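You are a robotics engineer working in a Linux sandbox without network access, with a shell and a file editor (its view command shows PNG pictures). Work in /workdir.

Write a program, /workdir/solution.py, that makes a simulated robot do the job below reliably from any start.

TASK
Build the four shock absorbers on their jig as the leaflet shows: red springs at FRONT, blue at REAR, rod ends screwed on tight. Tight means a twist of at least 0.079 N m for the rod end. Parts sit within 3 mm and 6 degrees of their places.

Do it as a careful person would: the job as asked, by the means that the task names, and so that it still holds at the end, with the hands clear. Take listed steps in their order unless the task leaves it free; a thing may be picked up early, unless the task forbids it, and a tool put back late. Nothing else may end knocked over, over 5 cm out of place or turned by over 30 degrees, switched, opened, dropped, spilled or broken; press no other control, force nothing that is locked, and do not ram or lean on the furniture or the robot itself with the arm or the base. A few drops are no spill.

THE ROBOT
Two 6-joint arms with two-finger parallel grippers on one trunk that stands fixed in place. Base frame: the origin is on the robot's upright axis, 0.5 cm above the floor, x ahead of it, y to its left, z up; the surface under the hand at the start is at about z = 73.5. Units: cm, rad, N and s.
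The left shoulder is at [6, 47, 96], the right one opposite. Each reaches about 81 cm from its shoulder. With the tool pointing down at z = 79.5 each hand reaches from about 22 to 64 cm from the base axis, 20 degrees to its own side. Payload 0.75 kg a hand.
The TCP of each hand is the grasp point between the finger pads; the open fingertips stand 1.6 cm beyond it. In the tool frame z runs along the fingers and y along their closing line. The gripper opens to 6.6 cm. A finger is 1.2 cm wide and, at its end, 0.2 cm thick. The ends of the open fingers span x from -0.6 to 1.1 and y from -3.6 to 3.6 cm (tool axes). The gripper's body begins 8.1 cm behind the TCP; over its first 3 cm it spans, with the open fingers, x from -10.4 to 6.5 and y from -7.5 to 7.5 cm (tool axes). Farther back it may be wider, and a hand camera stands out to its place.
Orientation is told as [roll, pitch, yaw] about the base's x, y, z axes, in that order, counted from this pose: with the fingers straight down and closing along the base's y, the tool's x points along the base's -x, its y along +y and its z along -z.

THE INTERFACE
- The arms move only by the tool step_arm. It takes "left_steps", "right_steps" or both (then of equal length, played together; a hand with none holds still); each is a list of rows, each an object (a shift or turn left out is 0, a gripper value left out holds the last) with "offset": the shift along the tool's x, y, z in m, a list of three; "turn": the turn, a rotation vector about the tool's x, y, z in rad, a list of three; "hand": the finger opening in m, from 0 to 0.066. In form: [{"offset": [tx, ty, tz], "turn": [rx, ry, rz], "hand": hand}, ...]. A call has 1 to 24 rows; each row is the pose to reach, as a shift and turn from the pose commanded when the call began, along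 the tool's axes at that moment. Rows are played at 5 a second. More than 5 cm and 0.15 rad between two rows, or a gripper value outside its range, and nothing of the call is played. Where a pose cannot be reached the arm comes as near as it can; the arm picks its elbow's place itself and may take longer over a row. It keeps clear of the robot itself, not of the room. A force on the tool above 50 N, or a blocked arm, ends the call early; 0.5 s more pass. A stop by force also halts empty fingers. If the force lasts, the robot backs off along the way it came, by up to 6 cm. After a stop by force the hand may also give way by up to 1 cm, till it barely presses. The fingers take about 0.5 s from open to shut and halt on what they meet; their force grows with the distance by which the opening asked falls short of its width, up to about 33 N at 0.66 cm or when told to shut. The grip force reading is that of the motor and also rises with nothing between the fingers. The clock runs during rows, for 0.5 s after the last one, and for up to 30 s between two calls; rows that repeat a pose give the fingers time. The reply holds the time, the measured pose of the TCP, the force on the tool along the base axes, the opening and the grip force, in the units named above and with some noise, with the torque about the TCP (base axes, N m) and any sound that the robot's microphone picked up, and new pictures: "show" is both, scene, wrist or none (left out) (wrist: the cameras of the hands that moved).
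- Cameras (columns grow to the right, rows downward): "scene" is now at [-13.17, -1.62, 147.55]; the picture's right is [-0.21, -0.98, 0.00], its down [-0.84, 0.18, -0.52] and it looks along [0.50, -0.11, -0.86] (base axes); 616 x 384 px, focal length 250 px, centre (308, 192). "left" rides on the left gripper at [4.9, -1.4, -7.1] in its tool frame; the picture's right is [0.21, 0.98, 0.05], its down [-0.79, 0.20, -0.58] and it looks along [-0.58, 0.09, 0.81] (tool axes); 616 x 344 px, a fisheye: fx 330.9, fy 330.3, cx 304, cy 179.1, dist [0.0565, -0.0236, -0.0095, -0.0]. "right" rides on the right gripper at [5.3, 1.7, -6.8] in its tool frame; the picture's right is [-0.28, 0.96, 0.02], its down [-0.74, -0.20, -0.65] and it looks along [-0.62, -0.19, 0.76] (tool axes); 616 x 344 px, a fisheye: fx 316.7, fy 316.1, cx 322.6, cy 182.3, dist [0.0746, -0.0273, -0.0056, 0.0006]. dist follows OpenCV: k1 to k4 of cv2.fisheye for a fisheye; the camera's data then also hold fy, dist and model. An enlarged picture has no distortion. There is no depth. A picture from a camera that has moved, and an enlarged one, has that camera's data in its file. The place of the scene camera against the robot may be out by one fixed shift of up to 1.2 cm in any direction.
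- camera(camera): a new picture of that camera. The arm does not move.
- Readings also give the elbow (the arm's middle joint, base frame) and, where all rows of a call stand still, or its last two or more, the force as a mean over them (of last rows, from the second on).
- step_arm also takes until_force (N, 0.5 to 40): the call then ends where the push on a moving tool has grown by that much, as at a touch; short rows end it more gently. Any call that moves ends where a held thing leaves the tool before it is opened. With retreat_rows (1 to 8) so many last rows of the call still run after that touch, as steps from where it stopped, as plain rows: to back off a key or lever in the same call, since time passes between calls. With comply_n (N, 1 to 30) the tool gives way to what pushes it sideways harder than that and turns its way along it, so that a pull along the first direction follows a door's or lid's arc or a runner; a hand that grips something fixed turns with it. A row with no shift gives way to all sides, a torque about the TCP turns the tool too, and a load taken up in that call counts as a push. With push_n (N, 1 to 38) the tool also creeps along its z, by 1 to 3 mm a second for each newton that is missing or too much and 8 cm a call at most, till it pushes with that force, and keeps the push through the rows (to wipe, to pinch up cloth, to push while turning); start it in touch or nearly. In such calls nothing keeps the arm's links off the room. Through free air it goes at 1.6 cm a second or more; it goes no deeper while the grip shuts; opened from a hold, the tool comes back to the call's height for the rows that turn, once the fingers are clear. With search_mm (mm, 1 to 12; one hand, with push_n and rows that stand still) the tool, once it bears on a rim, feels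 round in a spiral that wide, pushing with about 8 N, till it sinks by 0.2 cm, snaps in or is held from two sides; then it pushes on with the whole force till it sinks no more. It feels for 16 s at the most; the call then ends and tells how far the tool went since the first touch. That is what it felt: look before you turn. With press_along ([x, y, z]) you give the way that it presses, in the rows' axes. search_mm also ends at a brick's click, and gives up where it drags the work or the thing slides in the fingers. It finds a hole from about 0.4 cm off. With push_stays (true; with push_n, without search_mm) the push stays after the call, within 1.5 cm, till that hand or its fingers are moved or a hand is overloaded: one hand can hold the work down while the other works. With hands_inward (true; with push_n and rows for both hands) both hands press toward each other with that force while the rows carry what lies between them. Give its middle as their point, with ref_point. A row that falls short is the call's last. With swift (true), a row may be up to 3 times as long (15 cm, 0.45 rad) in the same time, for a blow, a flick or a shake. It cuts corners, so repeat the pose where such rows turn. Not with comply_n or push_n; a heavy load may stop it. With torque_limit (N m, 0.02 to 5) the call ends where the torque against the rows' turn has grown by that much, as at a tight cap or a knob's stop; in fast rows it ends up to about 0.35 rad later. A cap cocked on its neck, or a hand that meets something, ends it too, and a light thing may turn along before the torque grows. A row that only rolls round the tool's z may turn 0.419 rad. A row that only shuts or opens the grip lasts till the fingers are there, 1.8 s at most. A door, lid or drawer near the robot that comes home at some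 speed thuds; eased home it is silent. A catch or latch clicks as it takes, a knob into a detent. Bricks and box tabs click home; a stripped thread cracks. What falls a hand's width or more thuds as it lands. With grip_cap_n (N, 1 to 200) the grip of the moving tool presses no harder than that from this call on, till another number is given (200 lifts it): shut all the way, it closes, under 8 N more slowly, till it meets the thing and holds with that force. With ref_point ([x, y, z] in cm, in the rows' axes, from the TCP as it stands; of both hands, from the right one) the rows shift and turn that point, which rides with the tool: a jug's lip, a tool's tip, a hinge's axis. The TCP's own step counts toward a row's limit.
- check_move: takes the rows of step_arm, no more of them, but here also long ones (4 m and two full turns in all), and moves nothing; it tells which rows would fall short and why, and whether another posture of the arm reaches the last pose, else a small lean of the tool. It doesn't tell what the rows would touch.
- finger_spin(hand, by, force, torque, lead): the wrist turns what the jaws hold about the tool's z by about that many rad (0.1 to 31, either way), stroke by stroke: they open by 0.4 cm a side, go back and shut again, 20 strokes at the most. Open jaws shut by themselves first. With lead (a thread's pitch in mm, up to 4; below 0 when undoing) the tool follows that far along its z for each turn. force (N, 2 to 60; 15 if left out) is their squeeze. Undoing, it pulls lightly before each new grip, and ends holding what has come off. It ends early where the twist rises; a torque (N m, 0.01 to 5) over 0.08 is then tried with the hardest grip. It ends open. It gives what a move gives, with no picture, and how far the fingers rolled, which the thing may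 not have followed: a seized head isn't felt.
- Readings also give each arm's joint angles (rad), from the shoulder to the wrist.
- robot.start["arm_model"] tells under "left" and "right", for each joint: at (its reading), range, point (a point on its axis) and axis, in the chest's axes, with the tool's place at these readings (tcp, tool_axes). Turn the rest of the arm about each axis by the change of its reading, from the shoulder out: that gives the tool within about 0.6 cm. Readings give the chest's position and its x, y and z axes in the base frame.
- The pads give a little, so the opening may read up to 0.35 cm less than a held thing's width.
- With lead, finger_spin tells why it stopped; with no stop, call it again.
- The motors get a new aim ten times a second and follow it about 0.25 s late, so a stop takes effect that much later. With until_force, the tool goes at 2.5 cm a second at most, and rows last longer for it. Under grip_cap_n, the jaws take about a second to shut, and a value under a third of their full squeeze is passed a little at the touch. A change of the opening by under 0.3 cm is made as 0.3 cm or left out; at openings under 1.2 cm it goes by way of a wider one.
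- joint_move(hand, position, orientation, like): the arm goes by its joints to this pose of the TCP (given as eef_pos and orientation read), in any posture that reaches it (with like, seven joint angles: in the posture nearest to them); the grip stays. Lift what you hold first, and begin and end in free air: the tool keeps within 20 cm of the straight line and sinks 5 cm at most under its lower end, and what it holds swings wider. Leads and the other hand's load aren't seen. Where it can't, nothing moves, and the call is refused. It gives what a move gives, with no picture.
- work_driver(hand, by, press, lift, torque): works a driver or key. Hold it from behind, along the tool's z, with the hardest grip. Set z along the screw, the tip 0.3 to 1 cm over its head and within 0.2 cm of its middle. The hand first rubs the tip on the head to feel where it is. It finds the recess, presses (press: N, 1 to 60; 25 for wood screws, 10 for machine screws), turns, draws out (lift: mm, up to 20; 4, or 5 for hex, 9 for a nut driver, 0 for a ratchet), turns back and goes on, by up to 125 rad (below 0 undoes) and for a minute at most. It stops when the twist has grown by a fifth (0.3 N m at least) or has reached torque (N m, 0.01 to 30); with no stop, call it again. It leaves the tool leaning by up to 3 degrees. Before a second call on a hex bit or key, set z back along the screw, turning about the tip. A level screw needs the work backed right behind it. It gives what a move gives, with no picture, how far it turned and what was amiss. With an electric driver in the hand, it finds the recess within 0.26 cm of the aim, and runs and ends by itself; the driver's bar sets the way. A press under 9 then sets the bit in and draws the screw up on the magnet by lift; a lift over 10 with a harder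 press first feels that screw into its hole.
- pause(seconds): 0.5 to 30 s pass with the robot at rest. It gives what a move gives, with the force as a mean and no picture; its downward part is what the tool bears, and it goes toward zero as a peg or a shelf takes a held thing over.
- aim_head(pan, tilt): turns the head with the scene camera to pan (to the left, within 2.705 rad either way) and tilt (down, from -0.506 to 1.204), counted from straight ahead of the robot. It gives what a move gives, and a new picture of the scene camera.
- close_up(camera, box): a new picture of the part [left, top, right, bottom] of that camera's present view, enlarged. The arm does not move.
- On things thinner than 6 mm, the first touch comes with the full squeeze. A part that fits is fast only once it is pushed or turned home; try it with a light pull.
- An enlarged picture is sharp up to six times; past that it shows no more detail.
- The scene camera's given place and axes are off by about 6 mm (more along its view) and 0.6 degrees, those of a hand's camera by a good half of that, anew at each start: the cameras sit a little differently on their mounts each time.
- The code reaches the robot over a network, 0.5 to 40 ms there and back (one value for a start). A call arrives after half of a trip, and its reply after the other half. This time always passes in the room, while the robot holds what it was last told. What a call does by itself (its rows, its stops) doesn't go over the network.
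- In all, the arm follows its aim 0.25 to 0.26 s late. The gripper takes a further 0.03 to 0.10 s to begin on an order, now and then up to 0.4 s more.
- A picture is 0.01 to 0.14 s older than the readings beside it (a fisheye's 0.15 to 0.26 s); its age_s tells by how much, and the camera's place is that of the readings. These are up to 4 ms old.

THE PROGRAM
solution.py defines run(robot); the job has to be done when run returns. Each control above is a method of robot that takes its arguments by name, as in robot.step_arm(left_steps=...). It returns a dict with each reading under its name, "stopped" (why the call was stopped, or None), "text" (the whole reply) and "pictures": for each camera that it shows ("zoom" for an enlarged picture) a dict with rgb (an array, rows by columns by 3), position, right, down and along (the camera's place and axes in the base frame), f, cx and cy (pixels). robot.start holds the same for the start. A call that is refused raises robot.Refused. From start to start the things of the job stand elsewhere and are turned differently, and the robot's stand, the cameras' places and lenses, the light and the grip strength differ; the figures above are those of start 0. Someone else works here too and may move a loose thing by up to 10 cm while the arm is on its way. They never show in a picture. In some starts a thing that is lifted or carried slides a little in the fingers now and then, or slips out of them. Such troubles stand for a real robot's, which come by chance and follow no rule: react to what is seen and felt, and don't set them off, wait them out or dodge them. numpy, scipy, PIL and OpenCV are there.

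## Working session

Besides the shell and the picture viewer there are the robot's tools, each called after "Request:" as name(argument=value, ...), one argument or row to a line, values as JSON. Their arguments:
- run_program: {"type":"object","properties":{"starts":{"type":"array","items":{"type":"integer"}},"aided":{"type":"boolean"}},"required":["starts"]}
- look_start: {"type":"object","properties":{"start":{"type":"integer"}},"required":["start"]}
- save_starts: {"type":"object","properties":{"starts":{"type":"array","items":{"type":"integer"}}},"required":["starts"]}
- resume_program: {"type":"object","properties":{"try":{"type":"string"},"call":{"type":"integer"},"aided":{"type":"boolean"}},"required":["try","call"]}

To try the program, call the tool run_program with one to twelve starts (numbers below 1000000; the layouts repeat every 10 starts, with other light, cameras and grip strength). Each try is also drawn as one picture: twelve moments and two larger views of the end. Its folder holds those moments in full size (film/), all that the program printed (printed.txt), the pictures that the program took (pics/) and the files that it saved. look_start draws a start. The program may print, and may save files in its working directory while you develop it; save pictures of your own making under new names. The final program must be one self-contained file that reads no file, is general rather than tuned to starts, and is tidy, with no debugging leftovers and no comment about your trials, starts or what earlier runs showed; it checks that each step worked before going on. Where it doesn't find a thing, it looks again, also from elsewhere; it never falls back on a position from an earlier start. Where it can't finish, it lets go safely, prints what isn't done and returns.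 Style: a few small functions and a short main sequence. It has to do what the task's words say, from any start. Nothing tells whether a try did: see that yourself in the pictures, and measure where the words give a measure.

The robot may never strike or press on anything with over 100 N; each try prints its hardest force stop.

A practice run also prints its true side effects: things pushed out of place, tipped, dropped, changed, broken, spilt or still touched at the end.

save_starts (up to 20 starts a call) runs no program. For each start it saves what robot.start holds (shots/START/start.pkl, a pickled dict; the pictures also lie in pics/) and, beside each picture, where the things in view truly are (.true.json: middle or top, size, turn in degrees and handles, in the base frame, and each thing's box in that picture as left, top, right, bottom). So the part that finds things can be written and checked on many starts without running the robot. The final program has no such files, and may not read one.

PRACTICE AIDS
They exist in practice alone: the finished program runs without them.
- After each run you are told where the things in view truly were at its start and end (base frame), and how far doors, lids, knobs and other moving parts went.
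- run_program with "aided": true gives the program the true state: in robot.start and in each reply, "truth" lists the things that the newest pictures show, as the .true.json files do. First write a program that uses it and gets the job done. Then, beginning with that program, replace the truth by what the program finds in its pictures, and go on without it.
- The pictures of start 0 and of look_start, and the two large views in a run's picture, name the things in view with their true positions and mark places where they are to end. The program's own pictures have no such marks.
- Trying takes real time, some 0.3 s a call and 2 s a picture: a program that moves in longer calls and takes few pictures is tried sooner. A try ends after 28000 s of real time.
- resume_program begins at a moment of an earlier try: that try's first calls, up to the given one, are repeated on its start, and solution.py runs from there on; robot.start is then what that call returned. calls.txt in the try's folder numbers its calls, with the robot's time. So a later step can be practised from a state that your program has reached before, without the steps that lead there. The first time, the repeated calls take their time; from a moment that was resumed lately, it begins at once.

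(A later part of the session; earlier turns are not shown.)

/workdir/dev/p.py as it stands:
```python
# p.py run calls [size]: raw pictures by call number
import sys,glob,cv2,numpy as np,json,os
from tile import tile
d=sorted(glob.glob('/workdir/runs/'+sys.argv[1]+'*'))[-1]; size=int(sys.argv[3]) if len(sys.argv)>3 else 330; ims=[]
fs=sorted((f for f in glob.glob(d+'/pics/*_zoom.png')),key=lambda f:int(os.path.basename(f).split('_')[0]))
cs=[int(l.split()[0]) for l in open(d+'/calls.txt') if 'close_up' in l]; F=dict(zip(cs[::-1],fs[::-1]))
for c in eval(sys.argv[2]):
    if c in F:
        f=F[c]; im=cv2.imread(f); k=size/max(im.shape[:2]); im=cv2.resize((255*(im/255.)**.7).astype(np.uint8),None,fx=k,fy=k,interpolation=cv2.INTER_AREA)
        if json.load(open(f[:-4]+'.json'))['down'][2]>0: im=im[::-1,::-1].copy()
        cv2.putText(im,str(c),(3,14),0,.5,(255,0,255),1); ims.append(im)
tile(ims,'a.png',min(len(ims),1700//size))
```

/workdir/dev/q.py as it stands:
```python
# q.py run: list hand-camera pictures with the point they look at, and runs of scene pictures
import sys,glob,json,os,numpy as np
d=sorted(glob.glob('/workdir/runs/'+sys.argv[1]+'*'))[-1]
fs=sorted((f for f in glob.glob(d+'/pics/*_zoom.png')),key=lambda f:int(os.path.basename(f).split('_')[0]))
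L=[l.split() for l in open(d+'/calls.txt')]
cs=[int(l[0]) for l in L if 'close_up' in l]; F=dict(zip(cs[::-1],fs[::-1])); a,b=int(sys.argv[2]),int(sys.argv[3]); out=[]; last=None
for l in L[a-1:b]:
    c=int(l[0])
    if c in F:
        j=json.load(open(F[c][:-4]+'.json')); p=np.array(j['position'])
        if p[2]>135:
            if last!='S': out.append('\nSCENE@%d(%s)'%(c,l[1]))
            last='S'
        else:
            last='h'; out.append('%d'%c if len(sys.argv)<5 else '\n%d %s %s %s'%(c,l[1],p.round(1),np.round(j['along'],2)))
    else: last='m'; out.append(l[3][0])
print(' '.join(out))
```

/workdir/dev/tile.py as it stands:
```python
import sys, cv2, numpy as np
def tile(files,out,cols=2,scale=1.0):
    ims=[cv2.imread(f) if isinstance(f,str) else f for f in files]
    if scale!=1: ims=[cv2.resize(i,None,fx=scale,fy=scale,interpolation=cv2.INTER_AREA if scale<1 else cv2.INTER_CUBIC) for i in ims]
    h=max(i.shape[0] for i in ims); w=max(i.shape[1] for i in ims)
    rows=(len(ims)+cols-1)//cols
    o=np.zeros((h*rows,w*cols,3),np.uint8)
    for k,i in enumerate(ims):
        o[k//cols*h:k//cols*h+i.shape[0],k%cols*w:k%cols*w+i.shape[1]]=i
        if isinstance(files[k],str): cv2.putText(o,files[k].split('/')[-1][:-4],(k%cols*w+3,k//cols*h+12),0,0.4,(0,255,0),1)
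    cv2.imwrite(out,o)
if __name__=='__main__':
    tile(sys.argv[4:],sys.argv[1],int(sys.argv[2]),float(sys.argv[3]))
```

View /workdir/dev/a.png

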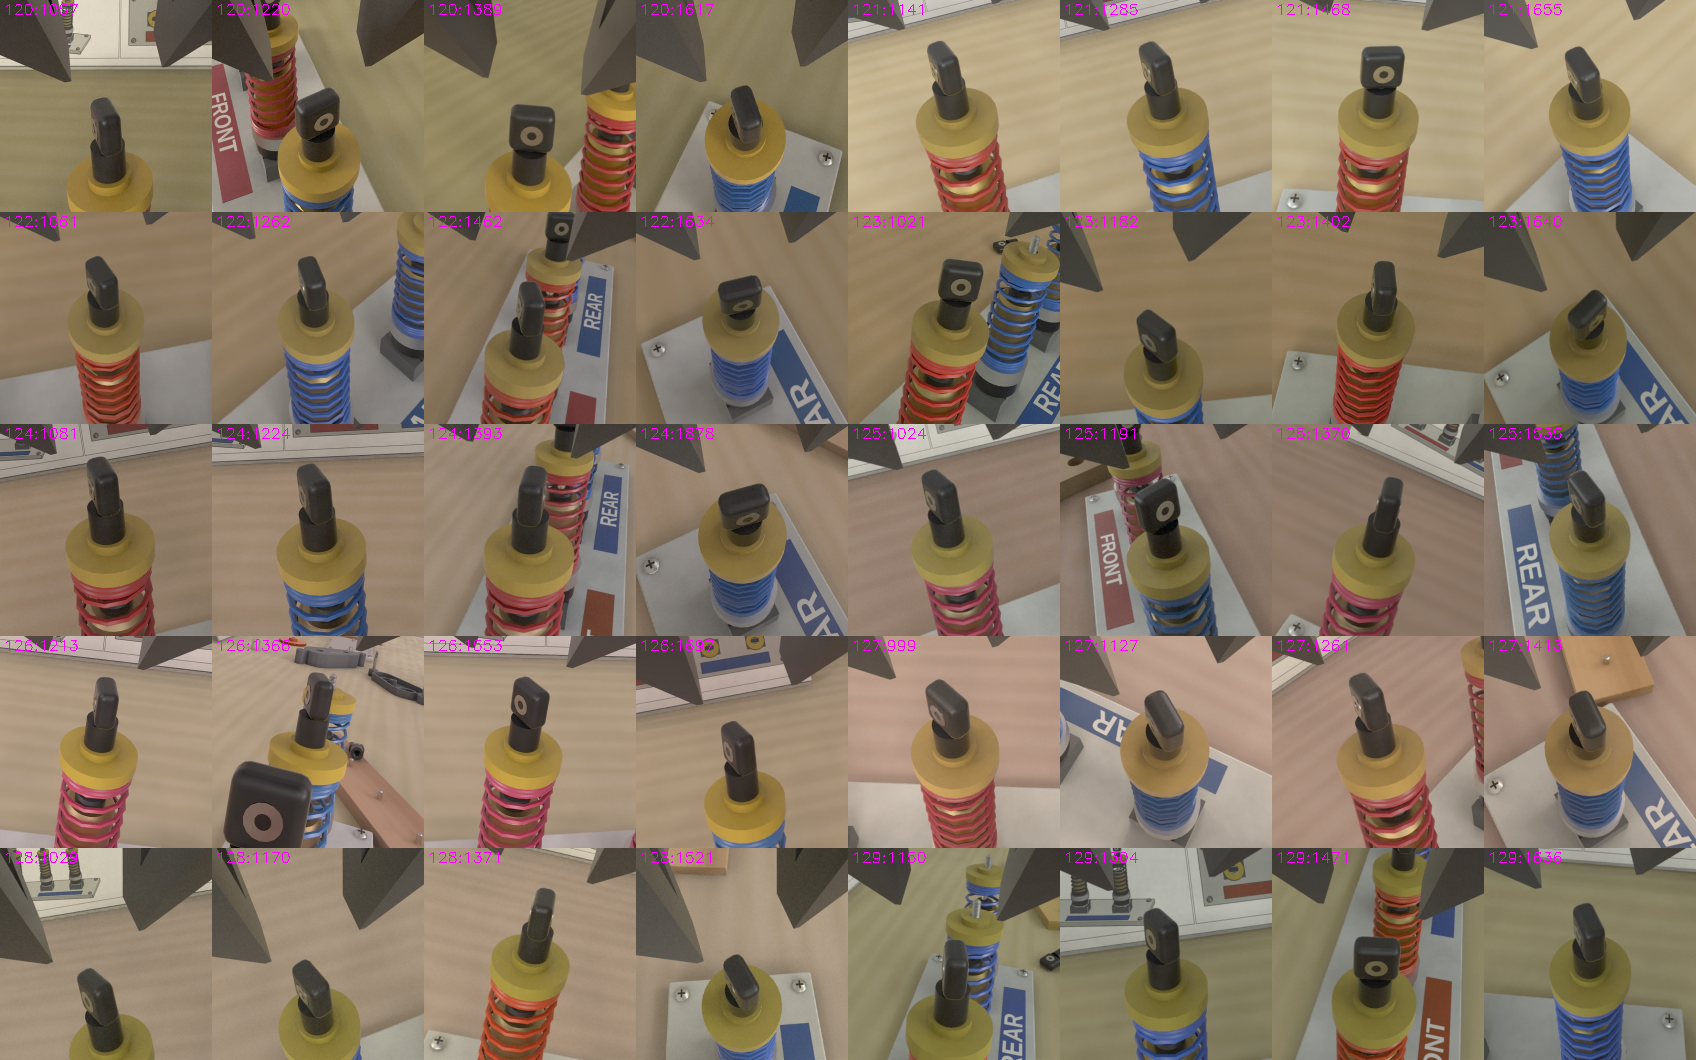

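```bash
cd /workdir/dev; python3 q.py 071_start120 860 2000 | sed 's/\( s\)\{20,\}/ S/g' | cut -c1-1500; python3 q.py 071_start120 1 860 | grep -o ".\{60\}p p.\{30\}"; echo ---121; python3 q.py 071_start121 330 700 | cut -c1-1200
```

```text
860 s s s 864 865 s 867 868 s s s 872 j j j j 
SCENE@877(1119.8) s j p 891 j p 894 j p 897 j p 900 s j p 904 s 906 s s s s 911 j j j j j j p 919 s 921 922 s 924 925 s 927 928 j j j s s s 935 j p 938 s 940 S 1057 j p 1060 s 1062 s s s s s s 1069 j j j j j p 1076 s 1078 1079 s s s 1083 1084 s 1086 1087 j j s s s 1093 j p 1096 s 1098 S 1220 s j j j j j p 1228 s 1230 s s s s 1235 j j j j s j p 1243 s 1245 1246 s s s 1250 1251 s s 1254 1255 j s s s 1260 j j j p 1265 s 1267 S 1389 s j p 1393 s 1395 s s s s s s 1402 j j j j j p 1409 j p 1412 s 1414 s 1416 s 1418 s s s s s s s p p j s j j j j p p s s p j j 
SCENE@1441(2012.7) s j j p 1456 s j p 1460 s 1462 s s s s s 1468 j j j j j j s j j j p 1480 s 1482 1483 s s 1486 1487 s 1489 1490 j j j s s s 1497 j j j j p 1503 s 1505 S 1617 p p j p p
---121
s s 332 j s j j p 338 339 j j p 343 344 s 346 347 s 349 350 s 352 353 s s s 357 j j j j j 
SCENE@363(508.8) s j j j p 383 s 385 s s s 389 j j j s j p 396 s 398 399 s s s s 404 405 s 407 408 s s j j p 414 s 416 s s s s s s s s s s s s s s s 432 s j j j j j j j p 442 s 444 p p j 
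SCENE@448(596.8) j p 465 s 467 s s s 471 j j j s j j j p 480 s 482 483 s s s s 488 489 s 491 492 s s j j p 498 s 500 s s s s s s s 508 j j p 512 s 514 s s s 518 j j j j j s j p 527 s 529 530 s s s s 535 536 s 538 539 s s j p 544 s 546 s s s s s s s s s s 557 s j j j j p 564 s 566 s s s s 571 j j p 575 s s s s 580 j j j j p 586 s 588 s s s 592 j j s j j p 599 s 601 602 s s s 606 607 s 609 610 s s s s j s 617 j j j j 
SCENE@622(805.0) s j j p 641 s 643 s s s 647 j j s j j p 654 s 656 657 s s s 661 662 s 664 665 s s s 669 j j j p 674 s 676 s s s 680 j j j p 685 s 687 688 s s s s 693 694 s s 697 698 s 700
```

```bash
cd /workdir/dev; python3 q.py 071_start120 1400 1442 v | cut -c1-200; sed -n 1418,1440p ../runs/071_start120/calls.txt | tr '\n' ';'; python3 p.py 071_start120 '[1395,1402,1409,1412,1414,1416,1418,1456,1460,1468]' 330; cp a.png b.png; python3 p.py 071_start121 '[405,407,408,414,416,432]' 280; python3 q.py 071_start121 405 434 v | cut -c1-200;  sed -n 416,432p ../runs/071_start121/calls.txt | tr '\n' ';'
```

```text
s s 
1402 1931.9 [ 27.2 -29.9  85.2] [ 0.52 -0.65 -0.56] j j j j j p 
1409 1968.0 [39.7 -9.1 86.5] [-0.47  0.69  0.55] j p 
1412 1971.4 [ 24.7   3.5 102.4] [ 0.83 -0.16 -0.53] s 
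1414 1973.3 [25.8  3.1 99.3] [ 0.83 -0.16 -0.53] s 
1416 1974.9 [26.8  2.3 97.2] [ 0.84 -0.11 -0.53] s 
1418 1976.6 [27.   1.4 96.6] [ 0.84 -0.03 -0.53] s s s s s s s p p j s j j j j p p s s p j j 
SCENE@1441(2012.7)
1418 1976.6 s close_up;1419 1978.0 s step_arm;1420 1979.3 s step_arm;1421 1980.4 s step_arm;1422 1981.5 s step_arm;1423 1987.2 s step_arm;1424 1988.3 s step_arm;1425 1990.0 s step_arm;1426 1991.0 s pause;1427 1992.0 s pause;1428 1992.8 s joint_move;1429 1994.7 s step_arm;1430 1998.5 s joint_move;1431 2000.9 s joint_move;1432 2001.8 s joint_move;1433 2003.6 s joint_move;1434 2004.6 s pause;1435 2005.6 s pause;1436 2006.5 s step_arm;1437 2008.4 s step_arm;1438 2009.4 s pause;1439 2011.0 s joint_move;1440 2012.7 s joint_move;
405 543.4 [43.2 -2.8 85.1] [ 0.98 -0.14 -0.1 ] s 
407 545.5 [ 46.8 -31.8  86.6] [ 0.23  0.97 -0.03] 
408 545.7 [43.2 -2.8 84.1] [ 0.99 -0.14 -0.09] s s j j p 
414 553.2 [ 52.7 -17.1  88.4] [-0.01  1.   -0.07] s 
416 555.2 [ 52.6 -14.5  86.3] [-0.    1.   -0.07] s s s s s s s s s s s s s s s 
432 576.0 [40.1 -2.  83. ] [ 0.99 -0.14 -0.09] s j
416 555.2 s close_up;417 556.9 s step_arm;418 558.1 s step_arm;419 559.4 s step_arm;420 561.0 s step_arm;421 562.1 s step_arm;422 563.5 s step_arm;423 565.0 s step_arm;424 566.1 s step_arm;425 567.5 s step_arm;426 569.0 s step_arm;427 570.0 s step_arm;428 571.1 s step_arm;429 572.9 s step_arm;430 574.0 s step_arm;431 576.0 s step_arm;432 576.0 s close_up;
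```

View /workdir/dev/b.png

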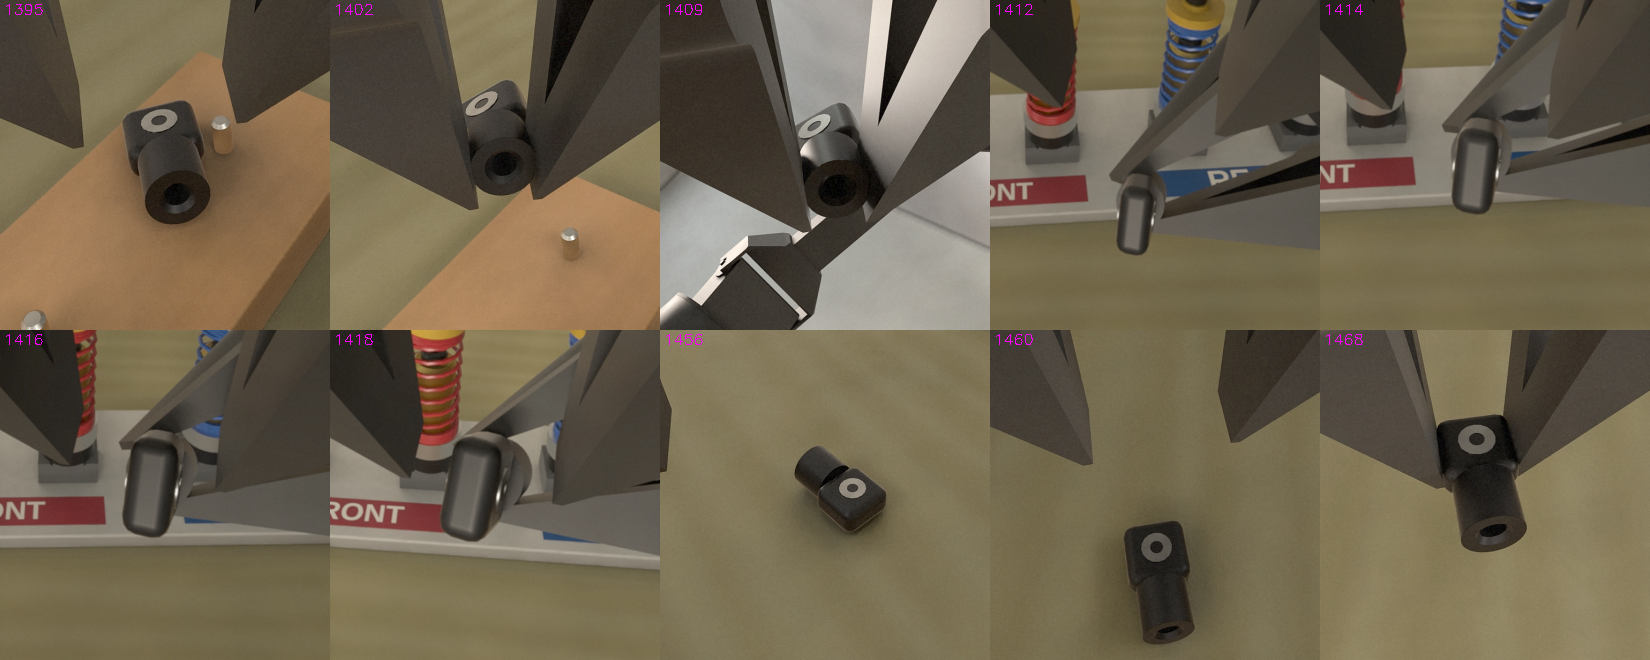

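View /workdir/dev/a.png

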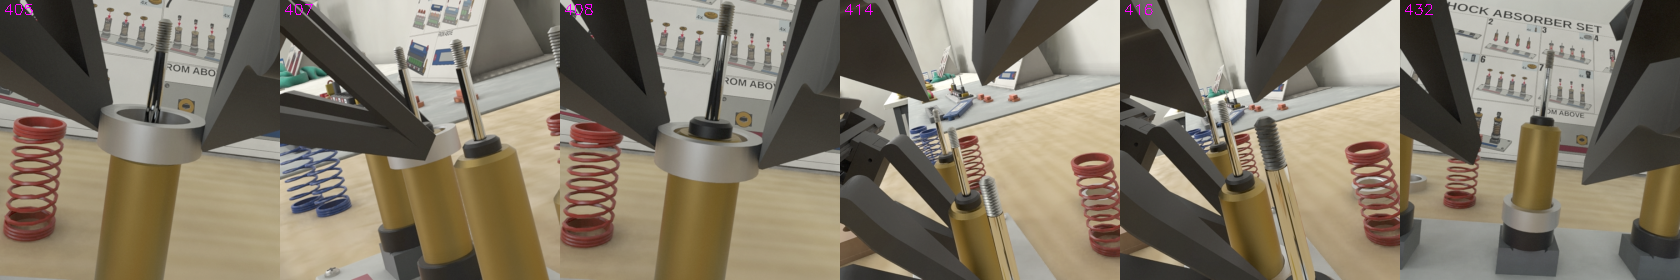

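```bash
cd /workdir/dev; python3 - <<'EOF'
import glob,cv2,numpy as np
from tile import tile
ims=[]
for s in range(120,130):
    im=cv2.imread(sorted(glob.glob(f'/workdir/runs/071_start{s}/film/*'))[-1]); h,w=im.shape[:2]
    im=cv2.resize(im[int(.12*h):int(.72*h),int(.2*w):int(.85*w)],(560,322),interpolation=cv2.INTER_CUBIC); cv2.putText(im,str(s),(3,16),0,.6,(255,0,255),2); ims.append(im)
tile(ims,'b.png',3)
EOF
python3 q.py 071_start129 1 1010 | sed 's/\( s\)\{20,\}/ S/g' | tail -n 5 | cut -c1-1300; echo; python3 q.py 071_start124 1393 1900 | sed 's/\( s\)\{20,\}/ S/g' | cut -c1-600
```

```text
SCENE@294(392.4) s j p 310 s 312 s s s s s 318 j j j j j j p 326 s 328 329 s s s s 334 335 s 337 338 s s j j j p 345 s 347 s s s s s s s s 356 s j j j j j p 364 s 366 s s s 370 j j s j j p 377 s 379 380 s s s s 385 386 s 388 389 s s j j j p 396 s 398 s s s s s s s s s s 409 j j j j p 415 s 417 s s s 421 j j s j j j p 429 s 431 432 s s s 436 437 s 439 440 s s j j j j j s s s s s 453 s j j j p 459 s 461 s s s s 466 j j s j j j p 474 s 476 477 s s s 481 482 s 484 485 s s j j p 491 s 493 s 495 s s s s s s s s 504 j j j j j 
SCENE@510(662.4) s j p 526 s 528 s s s s 533 j j j s j j p 541 s 543 544 s s 547 548 s 550 551 s s s 555 j j p 559 s 561 s s s 565 j j j j p 571 s 573 574 s s s s 579 580 s 582 583 s 585 586 s 588 589 s s s 593 594 s s 597 598 s 600 601 s 603 604 s 606 607 s 609 610 s 612 613 s 615 616 s 618 619 s 621 622 s 624 625 s 627 628 s 630 631 s 633 634 s 636 637 s 639 640 p s p j j j p 648 j j j p 653 s 655 656 s s 659 660 s s 663 664 s s s 668 669 s 671 672 s s 675 676 s s s 680 s j j p 685 s 687 s s s 691 j j s j p 697 s 699 700 s s s s 705 706 s 708 709 s s s 713 s j j j p 719 s 721 s s s s s s 728 j j j j j j s j j p 739 s 741 742 s 744 745 s s s s 750 751 s s s 755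 756 s s s 760 761 s 763 764 p s p j j j p 772 j j j j j j p 780 s 782 783 s s s s 788 789 s s s 793 794 s 796 797 s s s 801 j j j j j 
SCENE@807(985.8) j j j p 824 p p j j j 
SCENE@830(1000.1) j j j p 847 s 849 s s s s s 855 j j j j p 861 s 863 864 s s s 868 869 s s s 873 874 s s 877 878 s 880 881 s s s 885 s j j p 890 s 892 s s s 896 j j j j s j j p 905 s 907 908 s s s 912 913 s 915 916 s s s 920 j j j p 925 s 927 s s s 931 j j j j j j p 939 s 941 942 s s 945 946 s 948 949 s s s s 954 j j j p 959 s 961 s s s 965 j j j p 970 s 972 973 s 975 976 s 978 979 s s s 983 j j j 
SCENE@987(1160.1) s j p 1003 j p 1006 j p 1009 j

1393 j p 1396 p p j j j 
SCENE@1402(1848.8) s j p 1416 j p 1419 j s j j p 1425 j j j p 1430 j j p 1434 j j p 1438 j j p 1442 j p 1445 j j p 1449 j j p 1453 j j p 1457 j j p 1461 j p 1464 j j p 1468 j j p 1472 j j p 1476 j j p 1480 j p 1483 s j p 1487 p p j j j 
SCENE@1493(2017.9) s j p 1507 j p 1510 j p 1513 j j j p 1518 j j j p 1523 j j p 1527 j j p 1531 j j p 1535 j p 1538 j j p 1542 j j p 1546 j j p 1550 j j p 1554 j p 1557 j j p 1561 j j p 1565 j j p 1569 j j p 1573 j p 1576 s j p 1580 p p j j 
SCENE@1585(2176.8) s j p 1599 j p 1602 j p 1605 j j j p 1610 j j j p 1615 j j p 1619 j j p 1623 j j p 1627 j p 1630 j j p 1634 j j p 1638 j j p 1642 j j p 1646 j p 1649 j j p 1653 j j p 1657 j j p 1661 j j p 1665 j p 1668 s j p 1672 s 1674 s s s s s s 1681 j j j j p 1687 s j p 1691 s 1693 s s s s s 1699 j j j j j p 1706 s s s s s s s 1714 s j p 1718 s j j j j p 1725 s 1727 s s s s 1732 j j j j s j j p 1741 s 1743 1744 s 1746 1747 s 1749 1750 j j s s s 1756 j j j p 1761 s 1763 S 1878 p p j p p
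```

View /workdir/dev/b.png

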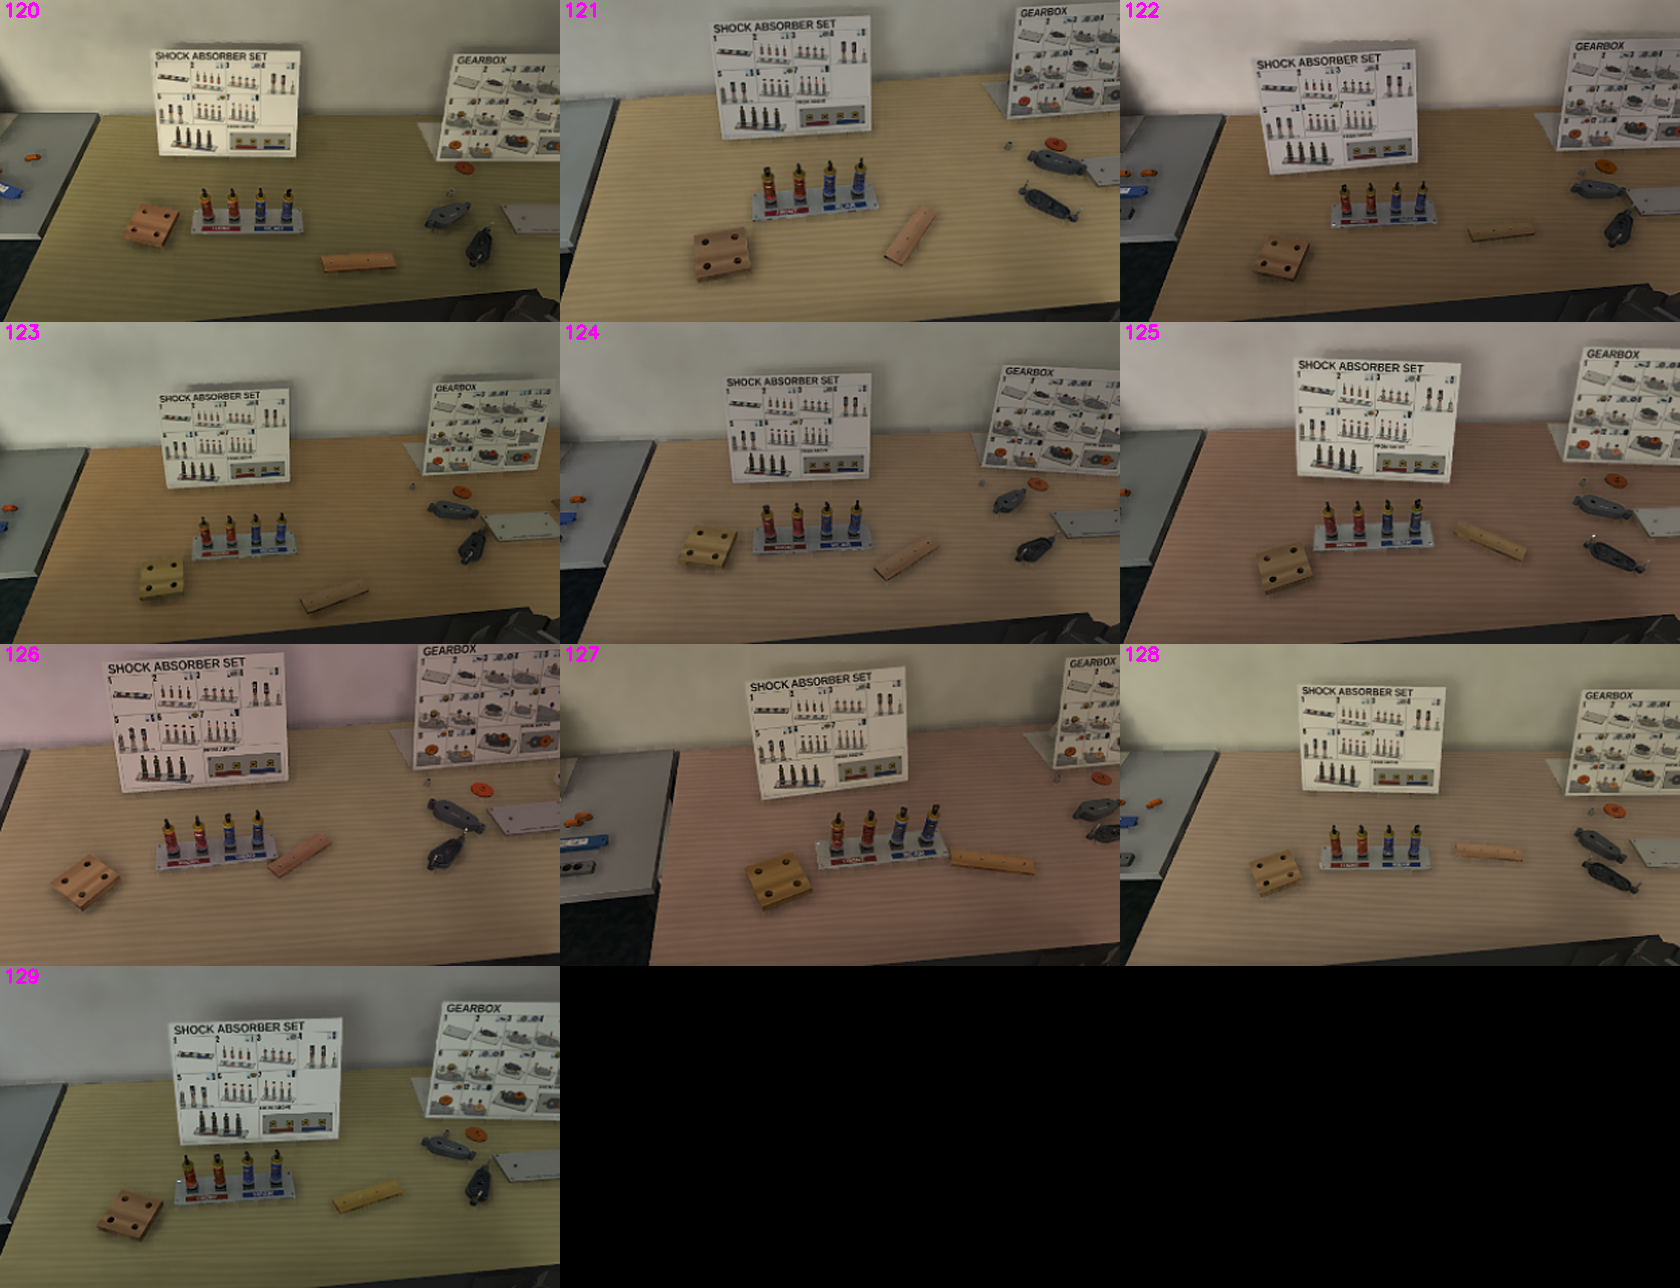

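```bash
cd /workdir/dev; python3 p.py 071_start124 '[1396,1416,1419,1425,1430,1483,1487,1507,1510,1513,1576,1580,1599,1602,1668,1672,1674,1681]' 280; python3 q.py 071_start124 1393 1682 v | grep -E "^(1396|1416|1419|1483|1487|1576|1580|1668|1672) " | cut -c1-70; sed -n '/^def distinct/,$p' ../src/55*
```

```text
1396 1841.5 [ 43.6 -32.7  90.9] [ 0.47 -0.27 -0.84] p p j j j 
1416 1870.0 [ 23.8 -41.3 105. ] [ 0.79  0.07 -0.6 ] j p 
1419 1875.0 [ 41.  -19.5 104.2] [ 0.71  0.35 -0.61] j s j j p 
1483 1996.4 [ 24.3 -54.3  87.4] [ 0.75 -0.49 -0.44] s j p 
1487 2009.5 [ 36.8 -56.1  92.4] [-0.49  0.02 -0.87] p p j j j 
1576 2156.3 [ 40.6 -56.8  87.5] [ 0.8  -0.41 -0.44] s j p 
1580 2171.0 [ 43.  -51.7  90.5] [ 0.59 -0.69 -0.43] p p j j 
1668 2328.6 [ 34.3 -38.6  87.5] [ 0.9   0.08 -0.44] s j p 
1672 2343.2 [ 36.9 -37.4  88.9] [ 0.81  0.18 -0.56] s 
def distinct(found, known, least):
    """The finds with at least that score, the best first, that keep out of each other and of the known parts."""
    parts = []
    for part, score in best_first(found):
        if score > least and all(gap(part.balls, other.balls) > -0.7 for other in known + parts):
            parts.append(part)
    return parts


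def search(bench, colours, shape, rests):
    """What may be missing parts of this shape in the picture, with scores. Failed picks lower a place's score."""
    view, frames, known, found = colours.view, resting_poses(shape, rests), bench.parts(), []
    sockets = [Thing(SOCKET, bench.jig.pose @ pose(place * bench.scale), bench.scale) for place in SOCKET_PLACES]
    pixels = [pixel for pixel in colours.spots(shape, known + sockets)
              if any(map(bench.on_top, view.on_level(pixel, bench.table + 2) + [(0, 0, 0), (BEHIND_DECK, 0, 0)]))]
    for pixel in pixels[:25 + 100 // len(frames)]:
        guesses = best_first(guesses_at(bench, view, shape, pixel, frames))
        fits = [refine(colours, part, known) for part, _ in guesses[:5]]
        found += [(part, score - 0.07 * bench.doubts(part)) for part, score in fits]
        if len(distinct(found, known, LEAST_SCORES[shape] + 0.12)) >= bench.missing(shape):
            break
    SCORES.extend((p, dict(found)[p]) for p in distinct(found, known, 0))  # dev
    return found


def adopt(bench, shape, found):
    bench.loose += distinct(found, bench.parts(), LEAST_SCORES[shape])[:bench.missing(shape)]


def find_strip(bench, view):
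    places = np.array([place for place in grid(*TABLE_MAP, [bench.table]) if bench.on_top(place)])
    places = places[cdist(places, bench.jig.balls[:, :3]).min(1) > 3]
    strips = [Thing(STRIP, pose(places.mean(0), rot_z(turn)), bench.scale) for turn in np.arange(0, np.pi, 0.07)]
    guesses = [view.best_shift(strip, places - places.mean(0), 5, (), 40) for strip in strips]
    fits = [view.find(strip, 1, sigma=(1, 1, 1, 0.001, 0.001, 0.1)) for strip, _ in best_first(guesses)[:8]]
    strip, share = best_first(fits)[0]
    strip = strip.at(pose(view.on_level(view.project(strip.point(0)), bench.table)[0], strip.pose[:3, :3]))
    print("strip", strip.pose[:3, 3], np.array([f[1] for f in fits]))  # dev
    return [strip] if share > 0.45 else []


def table_top(bench, colours):
    """A map of the table as far as it shows: its wood is more yellow than the leaflets and the jig's plate."""
    yellowness = colours.sample(colours.yellowness, grid(*TABLE_MAP, [bench.table])).reshape(len(TABLE_MAP[0]), -1)
    plate = colours.sample(colours.yellowness, apply(bench.jig.pose, grid([2.8], span(12, 1), [0])))
    wood = yellowness > (np.median(plate) + np.median(yellowness[10:90, 60:200])) / 2
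    outlines, _ = cv2.findContours(1 - closed(~wood, 3), cv2.RETR_EXTERNAL, cv2.CHAIN_APPROX_SIMPLE)
    top = cv2.fillPoly(np.zeros(wood.shape, np.uint8), [max(outlines, key=cv2.contourArea)], 1)
    return binary_fill_holes(closed(top, 11))


def leaflets(bench):
    """Balls along the boards that lean back from where the table's far side is hidden."""
    ends = TABLE_MAP[0][len(bench.top) - 1 - bench.top[::-1].argmax(0)]
    inner = [i for i in range(3, len(ends) - 3) if 58 < ends[i] < 84 and np.ptp(ends[i - 3:i + 4]) < 3]
    return obstacle([(ends[i] + 2 + 0.5 * height, TABLE_MAP[1][i], bench.table + height, 1.8)
                     for i in inner if i % 4 == 0 or i - 1 not in inner or i + 1 not in inner
                     for height in range(1, 30, 3)])


def clutter(bench, colours):
    """Balls on all else that lies on the table."""
    rough = colours.rough > colours.cover([bench.jig, *bench.strips, *bench.parts()], 7)
    rough = cv2.dilate(1 - closed(~rough, 2), np.ones((9, 9)))
    points = grid(TABLE_MAP[0][::3], TABLE_MAP[1][::3], [bench.table + 0.9])
    found = (colours.sample(rough, points) > 0) & binary_erosion(bench.top, iterations=4)[::3, ::3].ravel()
    return obstacle([(*point, 1.1) for point in points[found]])


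def survey(bench, view):
    """Looks for the loose parts in the overview. One that shows nowhere may be hidden where it was."""
    colours = Colours(view)
    if bench.top is None:
        bench.top = table_top(bench, colours)
        bench.fixtures.append(leaflets(bench))
    if not any(view.fit(strip, reach=2)[1] > 0.45 for strip in bench.strips):
        bench.strips = find_strip(bench, view)
    bench.loose = [part for part in bench.loose if part not in bench.doubted]
    unseen = [part for part in bench.loose if refine(colours, part, bench.parts([part]))[1] < LEAST_SCORES[part.shape]]
    bench.loose = [part for part in bench.loose if part not in unseen]
    for shape, rests in itertools.product(COUNTS, (USUAL_RESTS, FALLEN_RESTS)):
        if bench.missing(shape):
            hidden = [(part, LEAST_SCORES[shape] + 0.05) for part in unseen if part.shape is shape]
            adopt(bench, shape, search(bench, colours, shape, rests[shape]) + hidden)
    bench.clutter = clutter(bench, colours)


SCORES = []  # dev
```

View /workdir/dev/a.png

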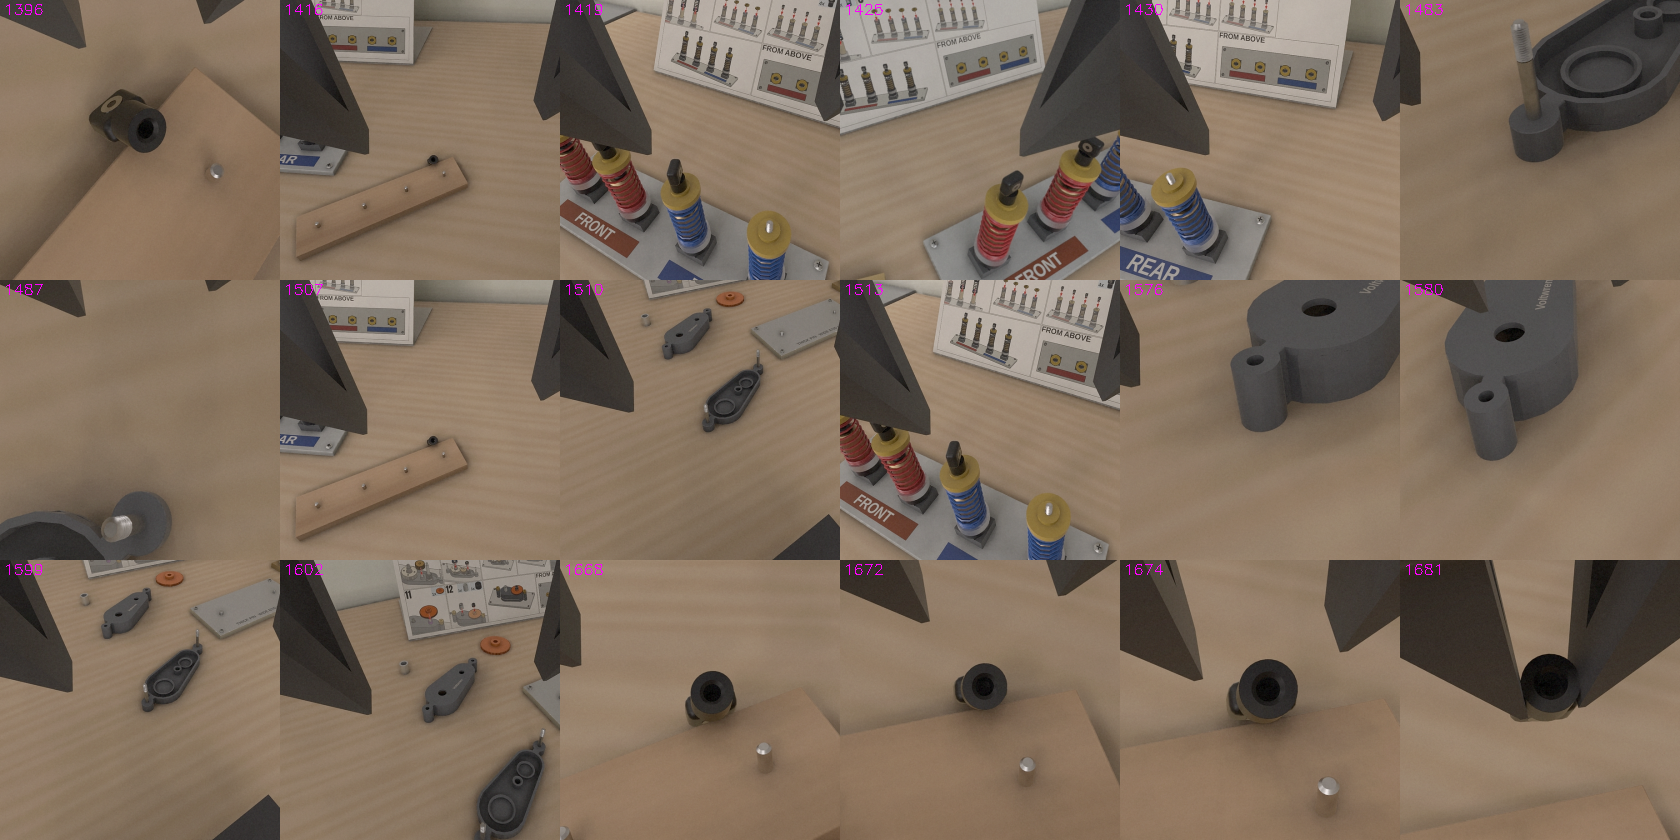

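```bash
cd /workdir/dev; export OMP_NUM_THREADS=1 OPENBLAS_NUM_THREADS=1; sed -n '1,/^def distinct/p' ../src/55* | cut -c1-170; cat ../runs/05[126]*/log.txt | grep "^examine" | awk '{print $(NF-1)}' | sort -n | tr '\n' ' ' | cut -c1-500; echo; for f in ../runs/05[126]*/log.txt; do grep -A3 "hand over" $f | grep "^take.*rod end" | sed 's/\[[^]]*\] off.*\] /W /' ; done | cut -c6-60 | paste - - - | head -20
```

```text
# ---------------------------------------------------------------- finding the parts

COUNTS = {DAMPER: 4, RED_SPRING: 2, BLUE_SPRING: 2, CUP: 4, COLLAR: 4, ROD_END: 4}
LEAST_SCORES = {DAMPER: 0.76, RED_SPRING: 0.72, BLUE_SPRING: 0.72, CUP: 0.98, COLLAR: 0.92, ROD_END: 0.82}
# The tilts and rolls at which the parts usually rest, and those at which they may after a fall.
UPRIGHT, LYING = (0, 0), (np.pi / 2, 0)
USUAL_RESTS = dict.fromkeys(COUNTS, [UPRIGHT]) | {CUP: [UPRIGHT, (np.pi, 0)],
                                                  ROD_END: [UPRIGHT, (FLAT, 0), (1.5, 1.57)]}
FALLEN_RESTS = dict.fromkeys(COUNTS, [LYING]) | {DAMPER: [(1.63, 0)],
                                                 ROD_END: [(1.2, 0), (2.2, 0), (1.6, 0.8), (1.6, -0.8)]}
LEANING_RESTS = grid([0.4, 0.8, 1.1, 1.4, 1.7, 2.0, 2.3, 2.7], np.arange(6) * np.pi / 6)
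TABLE_MAP = np.arange(18, 90, 0.5), np.arange(-78, 58, 0.5)
BEHIND_DECK = 7  # the robot's own deck hides so much of the table's near side from the head


class Colours:
    """Masks, at half size, of where a picture has the colour of each kind of part, judged against the table."""

    def __init__(self, view):
        self.view, small, (red, green, blue) = view, cv2.pyrDown(view.rgb) + 2.0, tints(view)
        self.yellowness = np.log(small[..., 0] / small[..., 2])
        yellow = (red - blue > 0.25) & (green - blue > 0.15)
        dark = closed((green < -0.4) & (2 * red - blue < -0.8) & (blue - red < 1), 7)
        _, labels, stats, _ = cv2.connectedComponentsWithStats(dark)
        pixel = 2 * norm(view.on_level(view.size / 2, ROUGH_TABLE) - view.camera[:3, 3]) / view.focal
        self.masks = {DAMPER: closed(yellow & (green < -0.2), 7), CUP: closed(yellow, 7),
                      RED_SPRING: closed((red - green > 0.35) & (red + blue - 2 * green > 0.2), 15),
                      BLUE_SPRING: closed((blue - red > 0.75) & (blue > -0.3), 15),
                      COLLAR: closed((blue - red > 0.1) & (blue > -0.4), 17),
                      ROD_END: dark * (stats[labels, cv2.CC_STAT_AREA] * pixel ** 2 < 17)}
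        steps = cv2.morphologyEx(np.dstack([red, green, blue]), cv2.MORPH_GRADIENT, np.ones((3, 3)))
        self.rough = closed(steps.max(2) > 0.2, 9)

    def sample(self, image, points):
        columns, rows = np.clip(self.view.project(points) // 2, 0, np.array(image.shape[::-1]) - 1).astype(int).T
        return image[rows, columns]

    def cover(self, things, margin=0):
        """The mask of what the things cover."""
        mask = np.zeros_like(self.rough)
        for thing in things:
            hull = cv2.convexHull(np.round(self.view.project(self.view.outline(thing)[0]) / 2).astype(np.int32))
            cv2.polylines(cv2.fillConvexPoly(mask, hull, 1), [hull], True, 1, 2 * margin + 1)
        return mask

    def spots(self, shape, known):
        """Pixels all over the unexplained patches of the part's colour, from the likeliest on."""
        mask = cv2.pyrDown((self.masks[shape] > self.cover(known, 1)).astype(np.float32))
        response = (mask > 0.5) * (1 + cv2.GaussianBlur(mask, (0, 0), 2.5) - cv2.GaussianBlur(mask, (0, 0), 6))
        for _ in range(400):
            _, best, _, pixel = cv2.minMaxLoc(response)
            if best > 0:
                cv2.circle(response, pixel, int(4 + shape.height), 0, -1)
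                yield 4 * np.array(pixel)

    def score(self, part, share):
        """The share of its outline that is seen, and half as much for a patch of its colour that has this outline."""
        mask, inside = self.masks[part.shape], self.cover([part])
        patch = mask & self.cover([part], 10)
        return share + 0.5 * cv2.countNonZero(patch & inside) / (cv2.countNonZero(patch | inside) + 1)


def resting_pose(shape, angle, roll, turn):
    """The pose of the shape so tilted, rolled and turned, with its lowest point on the level 0."""
    axes = rot_z(turn) @ rot([angle, 0, 0]) @ rot_z(roll)
    across = np.sqrt(1.0001 - (shape.edges[:, 3:6] @ axes[2]) ** 2)
    lowest = np.min(shape.edges[:, :3] @ axes[2] - np.abs(shape.edges[:, 6]) * across)
    return pose((STAND_FLOOR * (shape is DAMPER and not angle) - lowest) * UP, axes)


def resting_poses(shape, rests):
    return [resting_pose(shape, angle, roll, turn) for angle, roll in rests
            for turn in AZIMUTHS[:24 if np.sin(angle) > 0.1 else 12 if shape is ROD_END else 1]]


def refine(colours, part, known):
    """The resting part fitted to the picture, and its score, which is lower if little of it is in view."""
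    view, near = colours.view, [thing for thing in known if norm(thing.middle - part.middle) < 10]
    steps = span(part.shape.height * np.sin(tilt(part.pose)) // 3, 1)  # a long part's turn has to be found finely
    turned = [part.at(moved(part.pose, turn=step * AZIMUTHS[1] / len(steps) * UP, about=part.middle)) for step in steps]
    shifts = grid(span(0.5, 0.07), span(0.35, 0.07), [0])
    part, _ = best_first(view.best_shift(guess, shifts, 1, near) for guess in turned)[0]
    part, share = view.fit(part, near, 2, (0.3, 0.3, 0.01, 0.005, 0.005, 0.1), part.middle)
    shown, whole = (view.shows(view.project(view.outline(part, others)[0])) for others in (near, ()))
    return part, colours.score(part, share * min(1, 0.3 + shown.sum() / len(whole)))


def guesses_at(bench, view, shape, pixel, frames):
    """The part in each of the resting poses, placed over the pixel, with how well it meets the picture's edges."""
    point, across = view.on_level(pixel, bench.table + 1.6)[0], span(0.9 + 0.25 * shape.height, 0.13)
    ray, shifts, guesses = point - view.camera[:3, 3], grid(across, across, [0]), []
    square_to_ray = np.linalg.svd(ray[None])[2][1:].T
    for frame in frames:
        part = Thing(shape, pose(frame[:3, 3] * bench.scale + bench.floor(point) * UP, frame[:3, :3]), bench.scale)
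        part = part.shifted(view.on_level(pixel, part.middle[2])[0] - part.middle)
        beside = cdist(shifts @ square_to_ray, (point - part.balls[:, :3]) @ square_to_ray) - part.balls[:, 3]
        guesses.append(view.best_shift(part, shifts[beside.min(1) < 0.8], max(2, int(0.13 * view.focal / norm(ray)))))
    return guesses


def distinct(found, known, least):
0.7 0.84 1.07 1.08 1.09 1.09 1.11 1.12 1.13 1.13 1.14 1.14 1.15 1.15 1.15 1.16 1.16 1.17 1.17 1.17 1.17 1.18 1.18 1.18 1.18 1.19 1.19 1.19 1.19 1.19 1.19 1.19 1.19 1.19 1.2 1.2 1.2 1.2 1.2 1.2 1.2 1.2 1.21 1.21 1.21 1.21 1.21 1.22 1.22 1.22 1.22 1.22 1.22 1.22 1.23 1.23 1.23 1.23 1.23 1.24 1.24 1.24 1.24 1.25 1.25 1.26 1.26 1.26 1.27 1.27 1.27 1.27 1.28 1.28 1.28 1.28 1.29 1.29 1.29 1.29 1.29 1.29 1.29 1.29 1.29 1.3 1.3 1.3 1.3 1.31 1.31 1.31 1.31 1.31 1.31 1.31 1.31 1.31 1.31 1.31 1.31 1.32 1.3

left rod end [ 0. 26.] 1.85 W 0.54 q2 1.10 1062	left rod end [  90. -163.] 0.4 W 0.93 q2 1.23 1280	right rod end [ 0. 43.] 1.85 W 0.58 q2 1.71 1297
right rod end [120. 155.] 0.4 W 0.9 q2 1.28 1553	left rod end [345. -52.] 1.85 W 0.7 q2 1.33 1575	left rod end [270.   9.] 1.85 W 1.2 q2 1.59 1155
left rod end [ 345. -172.] 0.4 W 0.47 q2 1.00 1306	right rod end [ 0. 34.] 1.85 W 0.57 q2 1.74 1632	left rod end [  0. 172.] 0.4 W 1.48 q2 1.65 1227
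left rod end [300. 155.] 0.4 W 0.97 q2 1.41 1377	right rod end [345.  60.] 1.85 W 1.01 q2 1.37 1396	left rod end [ 75. 112.] 0.4 W 1.33 q2 0.77 1420
right rod end [15. 60.] 1.85 W 0.83 q2 0.89 1441	left rod end [15. 60.] 1.85 W 0.76 q2 1.00 1504	left rod end [180. -52.] 1.85 W 0.57 q2 0.93 1395
left rod end [180.  34.] 1.85 W 0.55 q2 1.83 1264	right rod end [180.  26.] 1.85 W 0.57 q2 1.23 1412	left rod end [ 0. 34.] 1.85 W 0.54 q2 0.93 1170
left rod end [165.  34.] 1.85 W 0.68 q2 1.28 1261	left rod end [345.  34.] 1.85 W 0.57 q2 1.72 1354	left rod end [  0. -52.] 1.85 W 0.55 q2 1.59 1541
```

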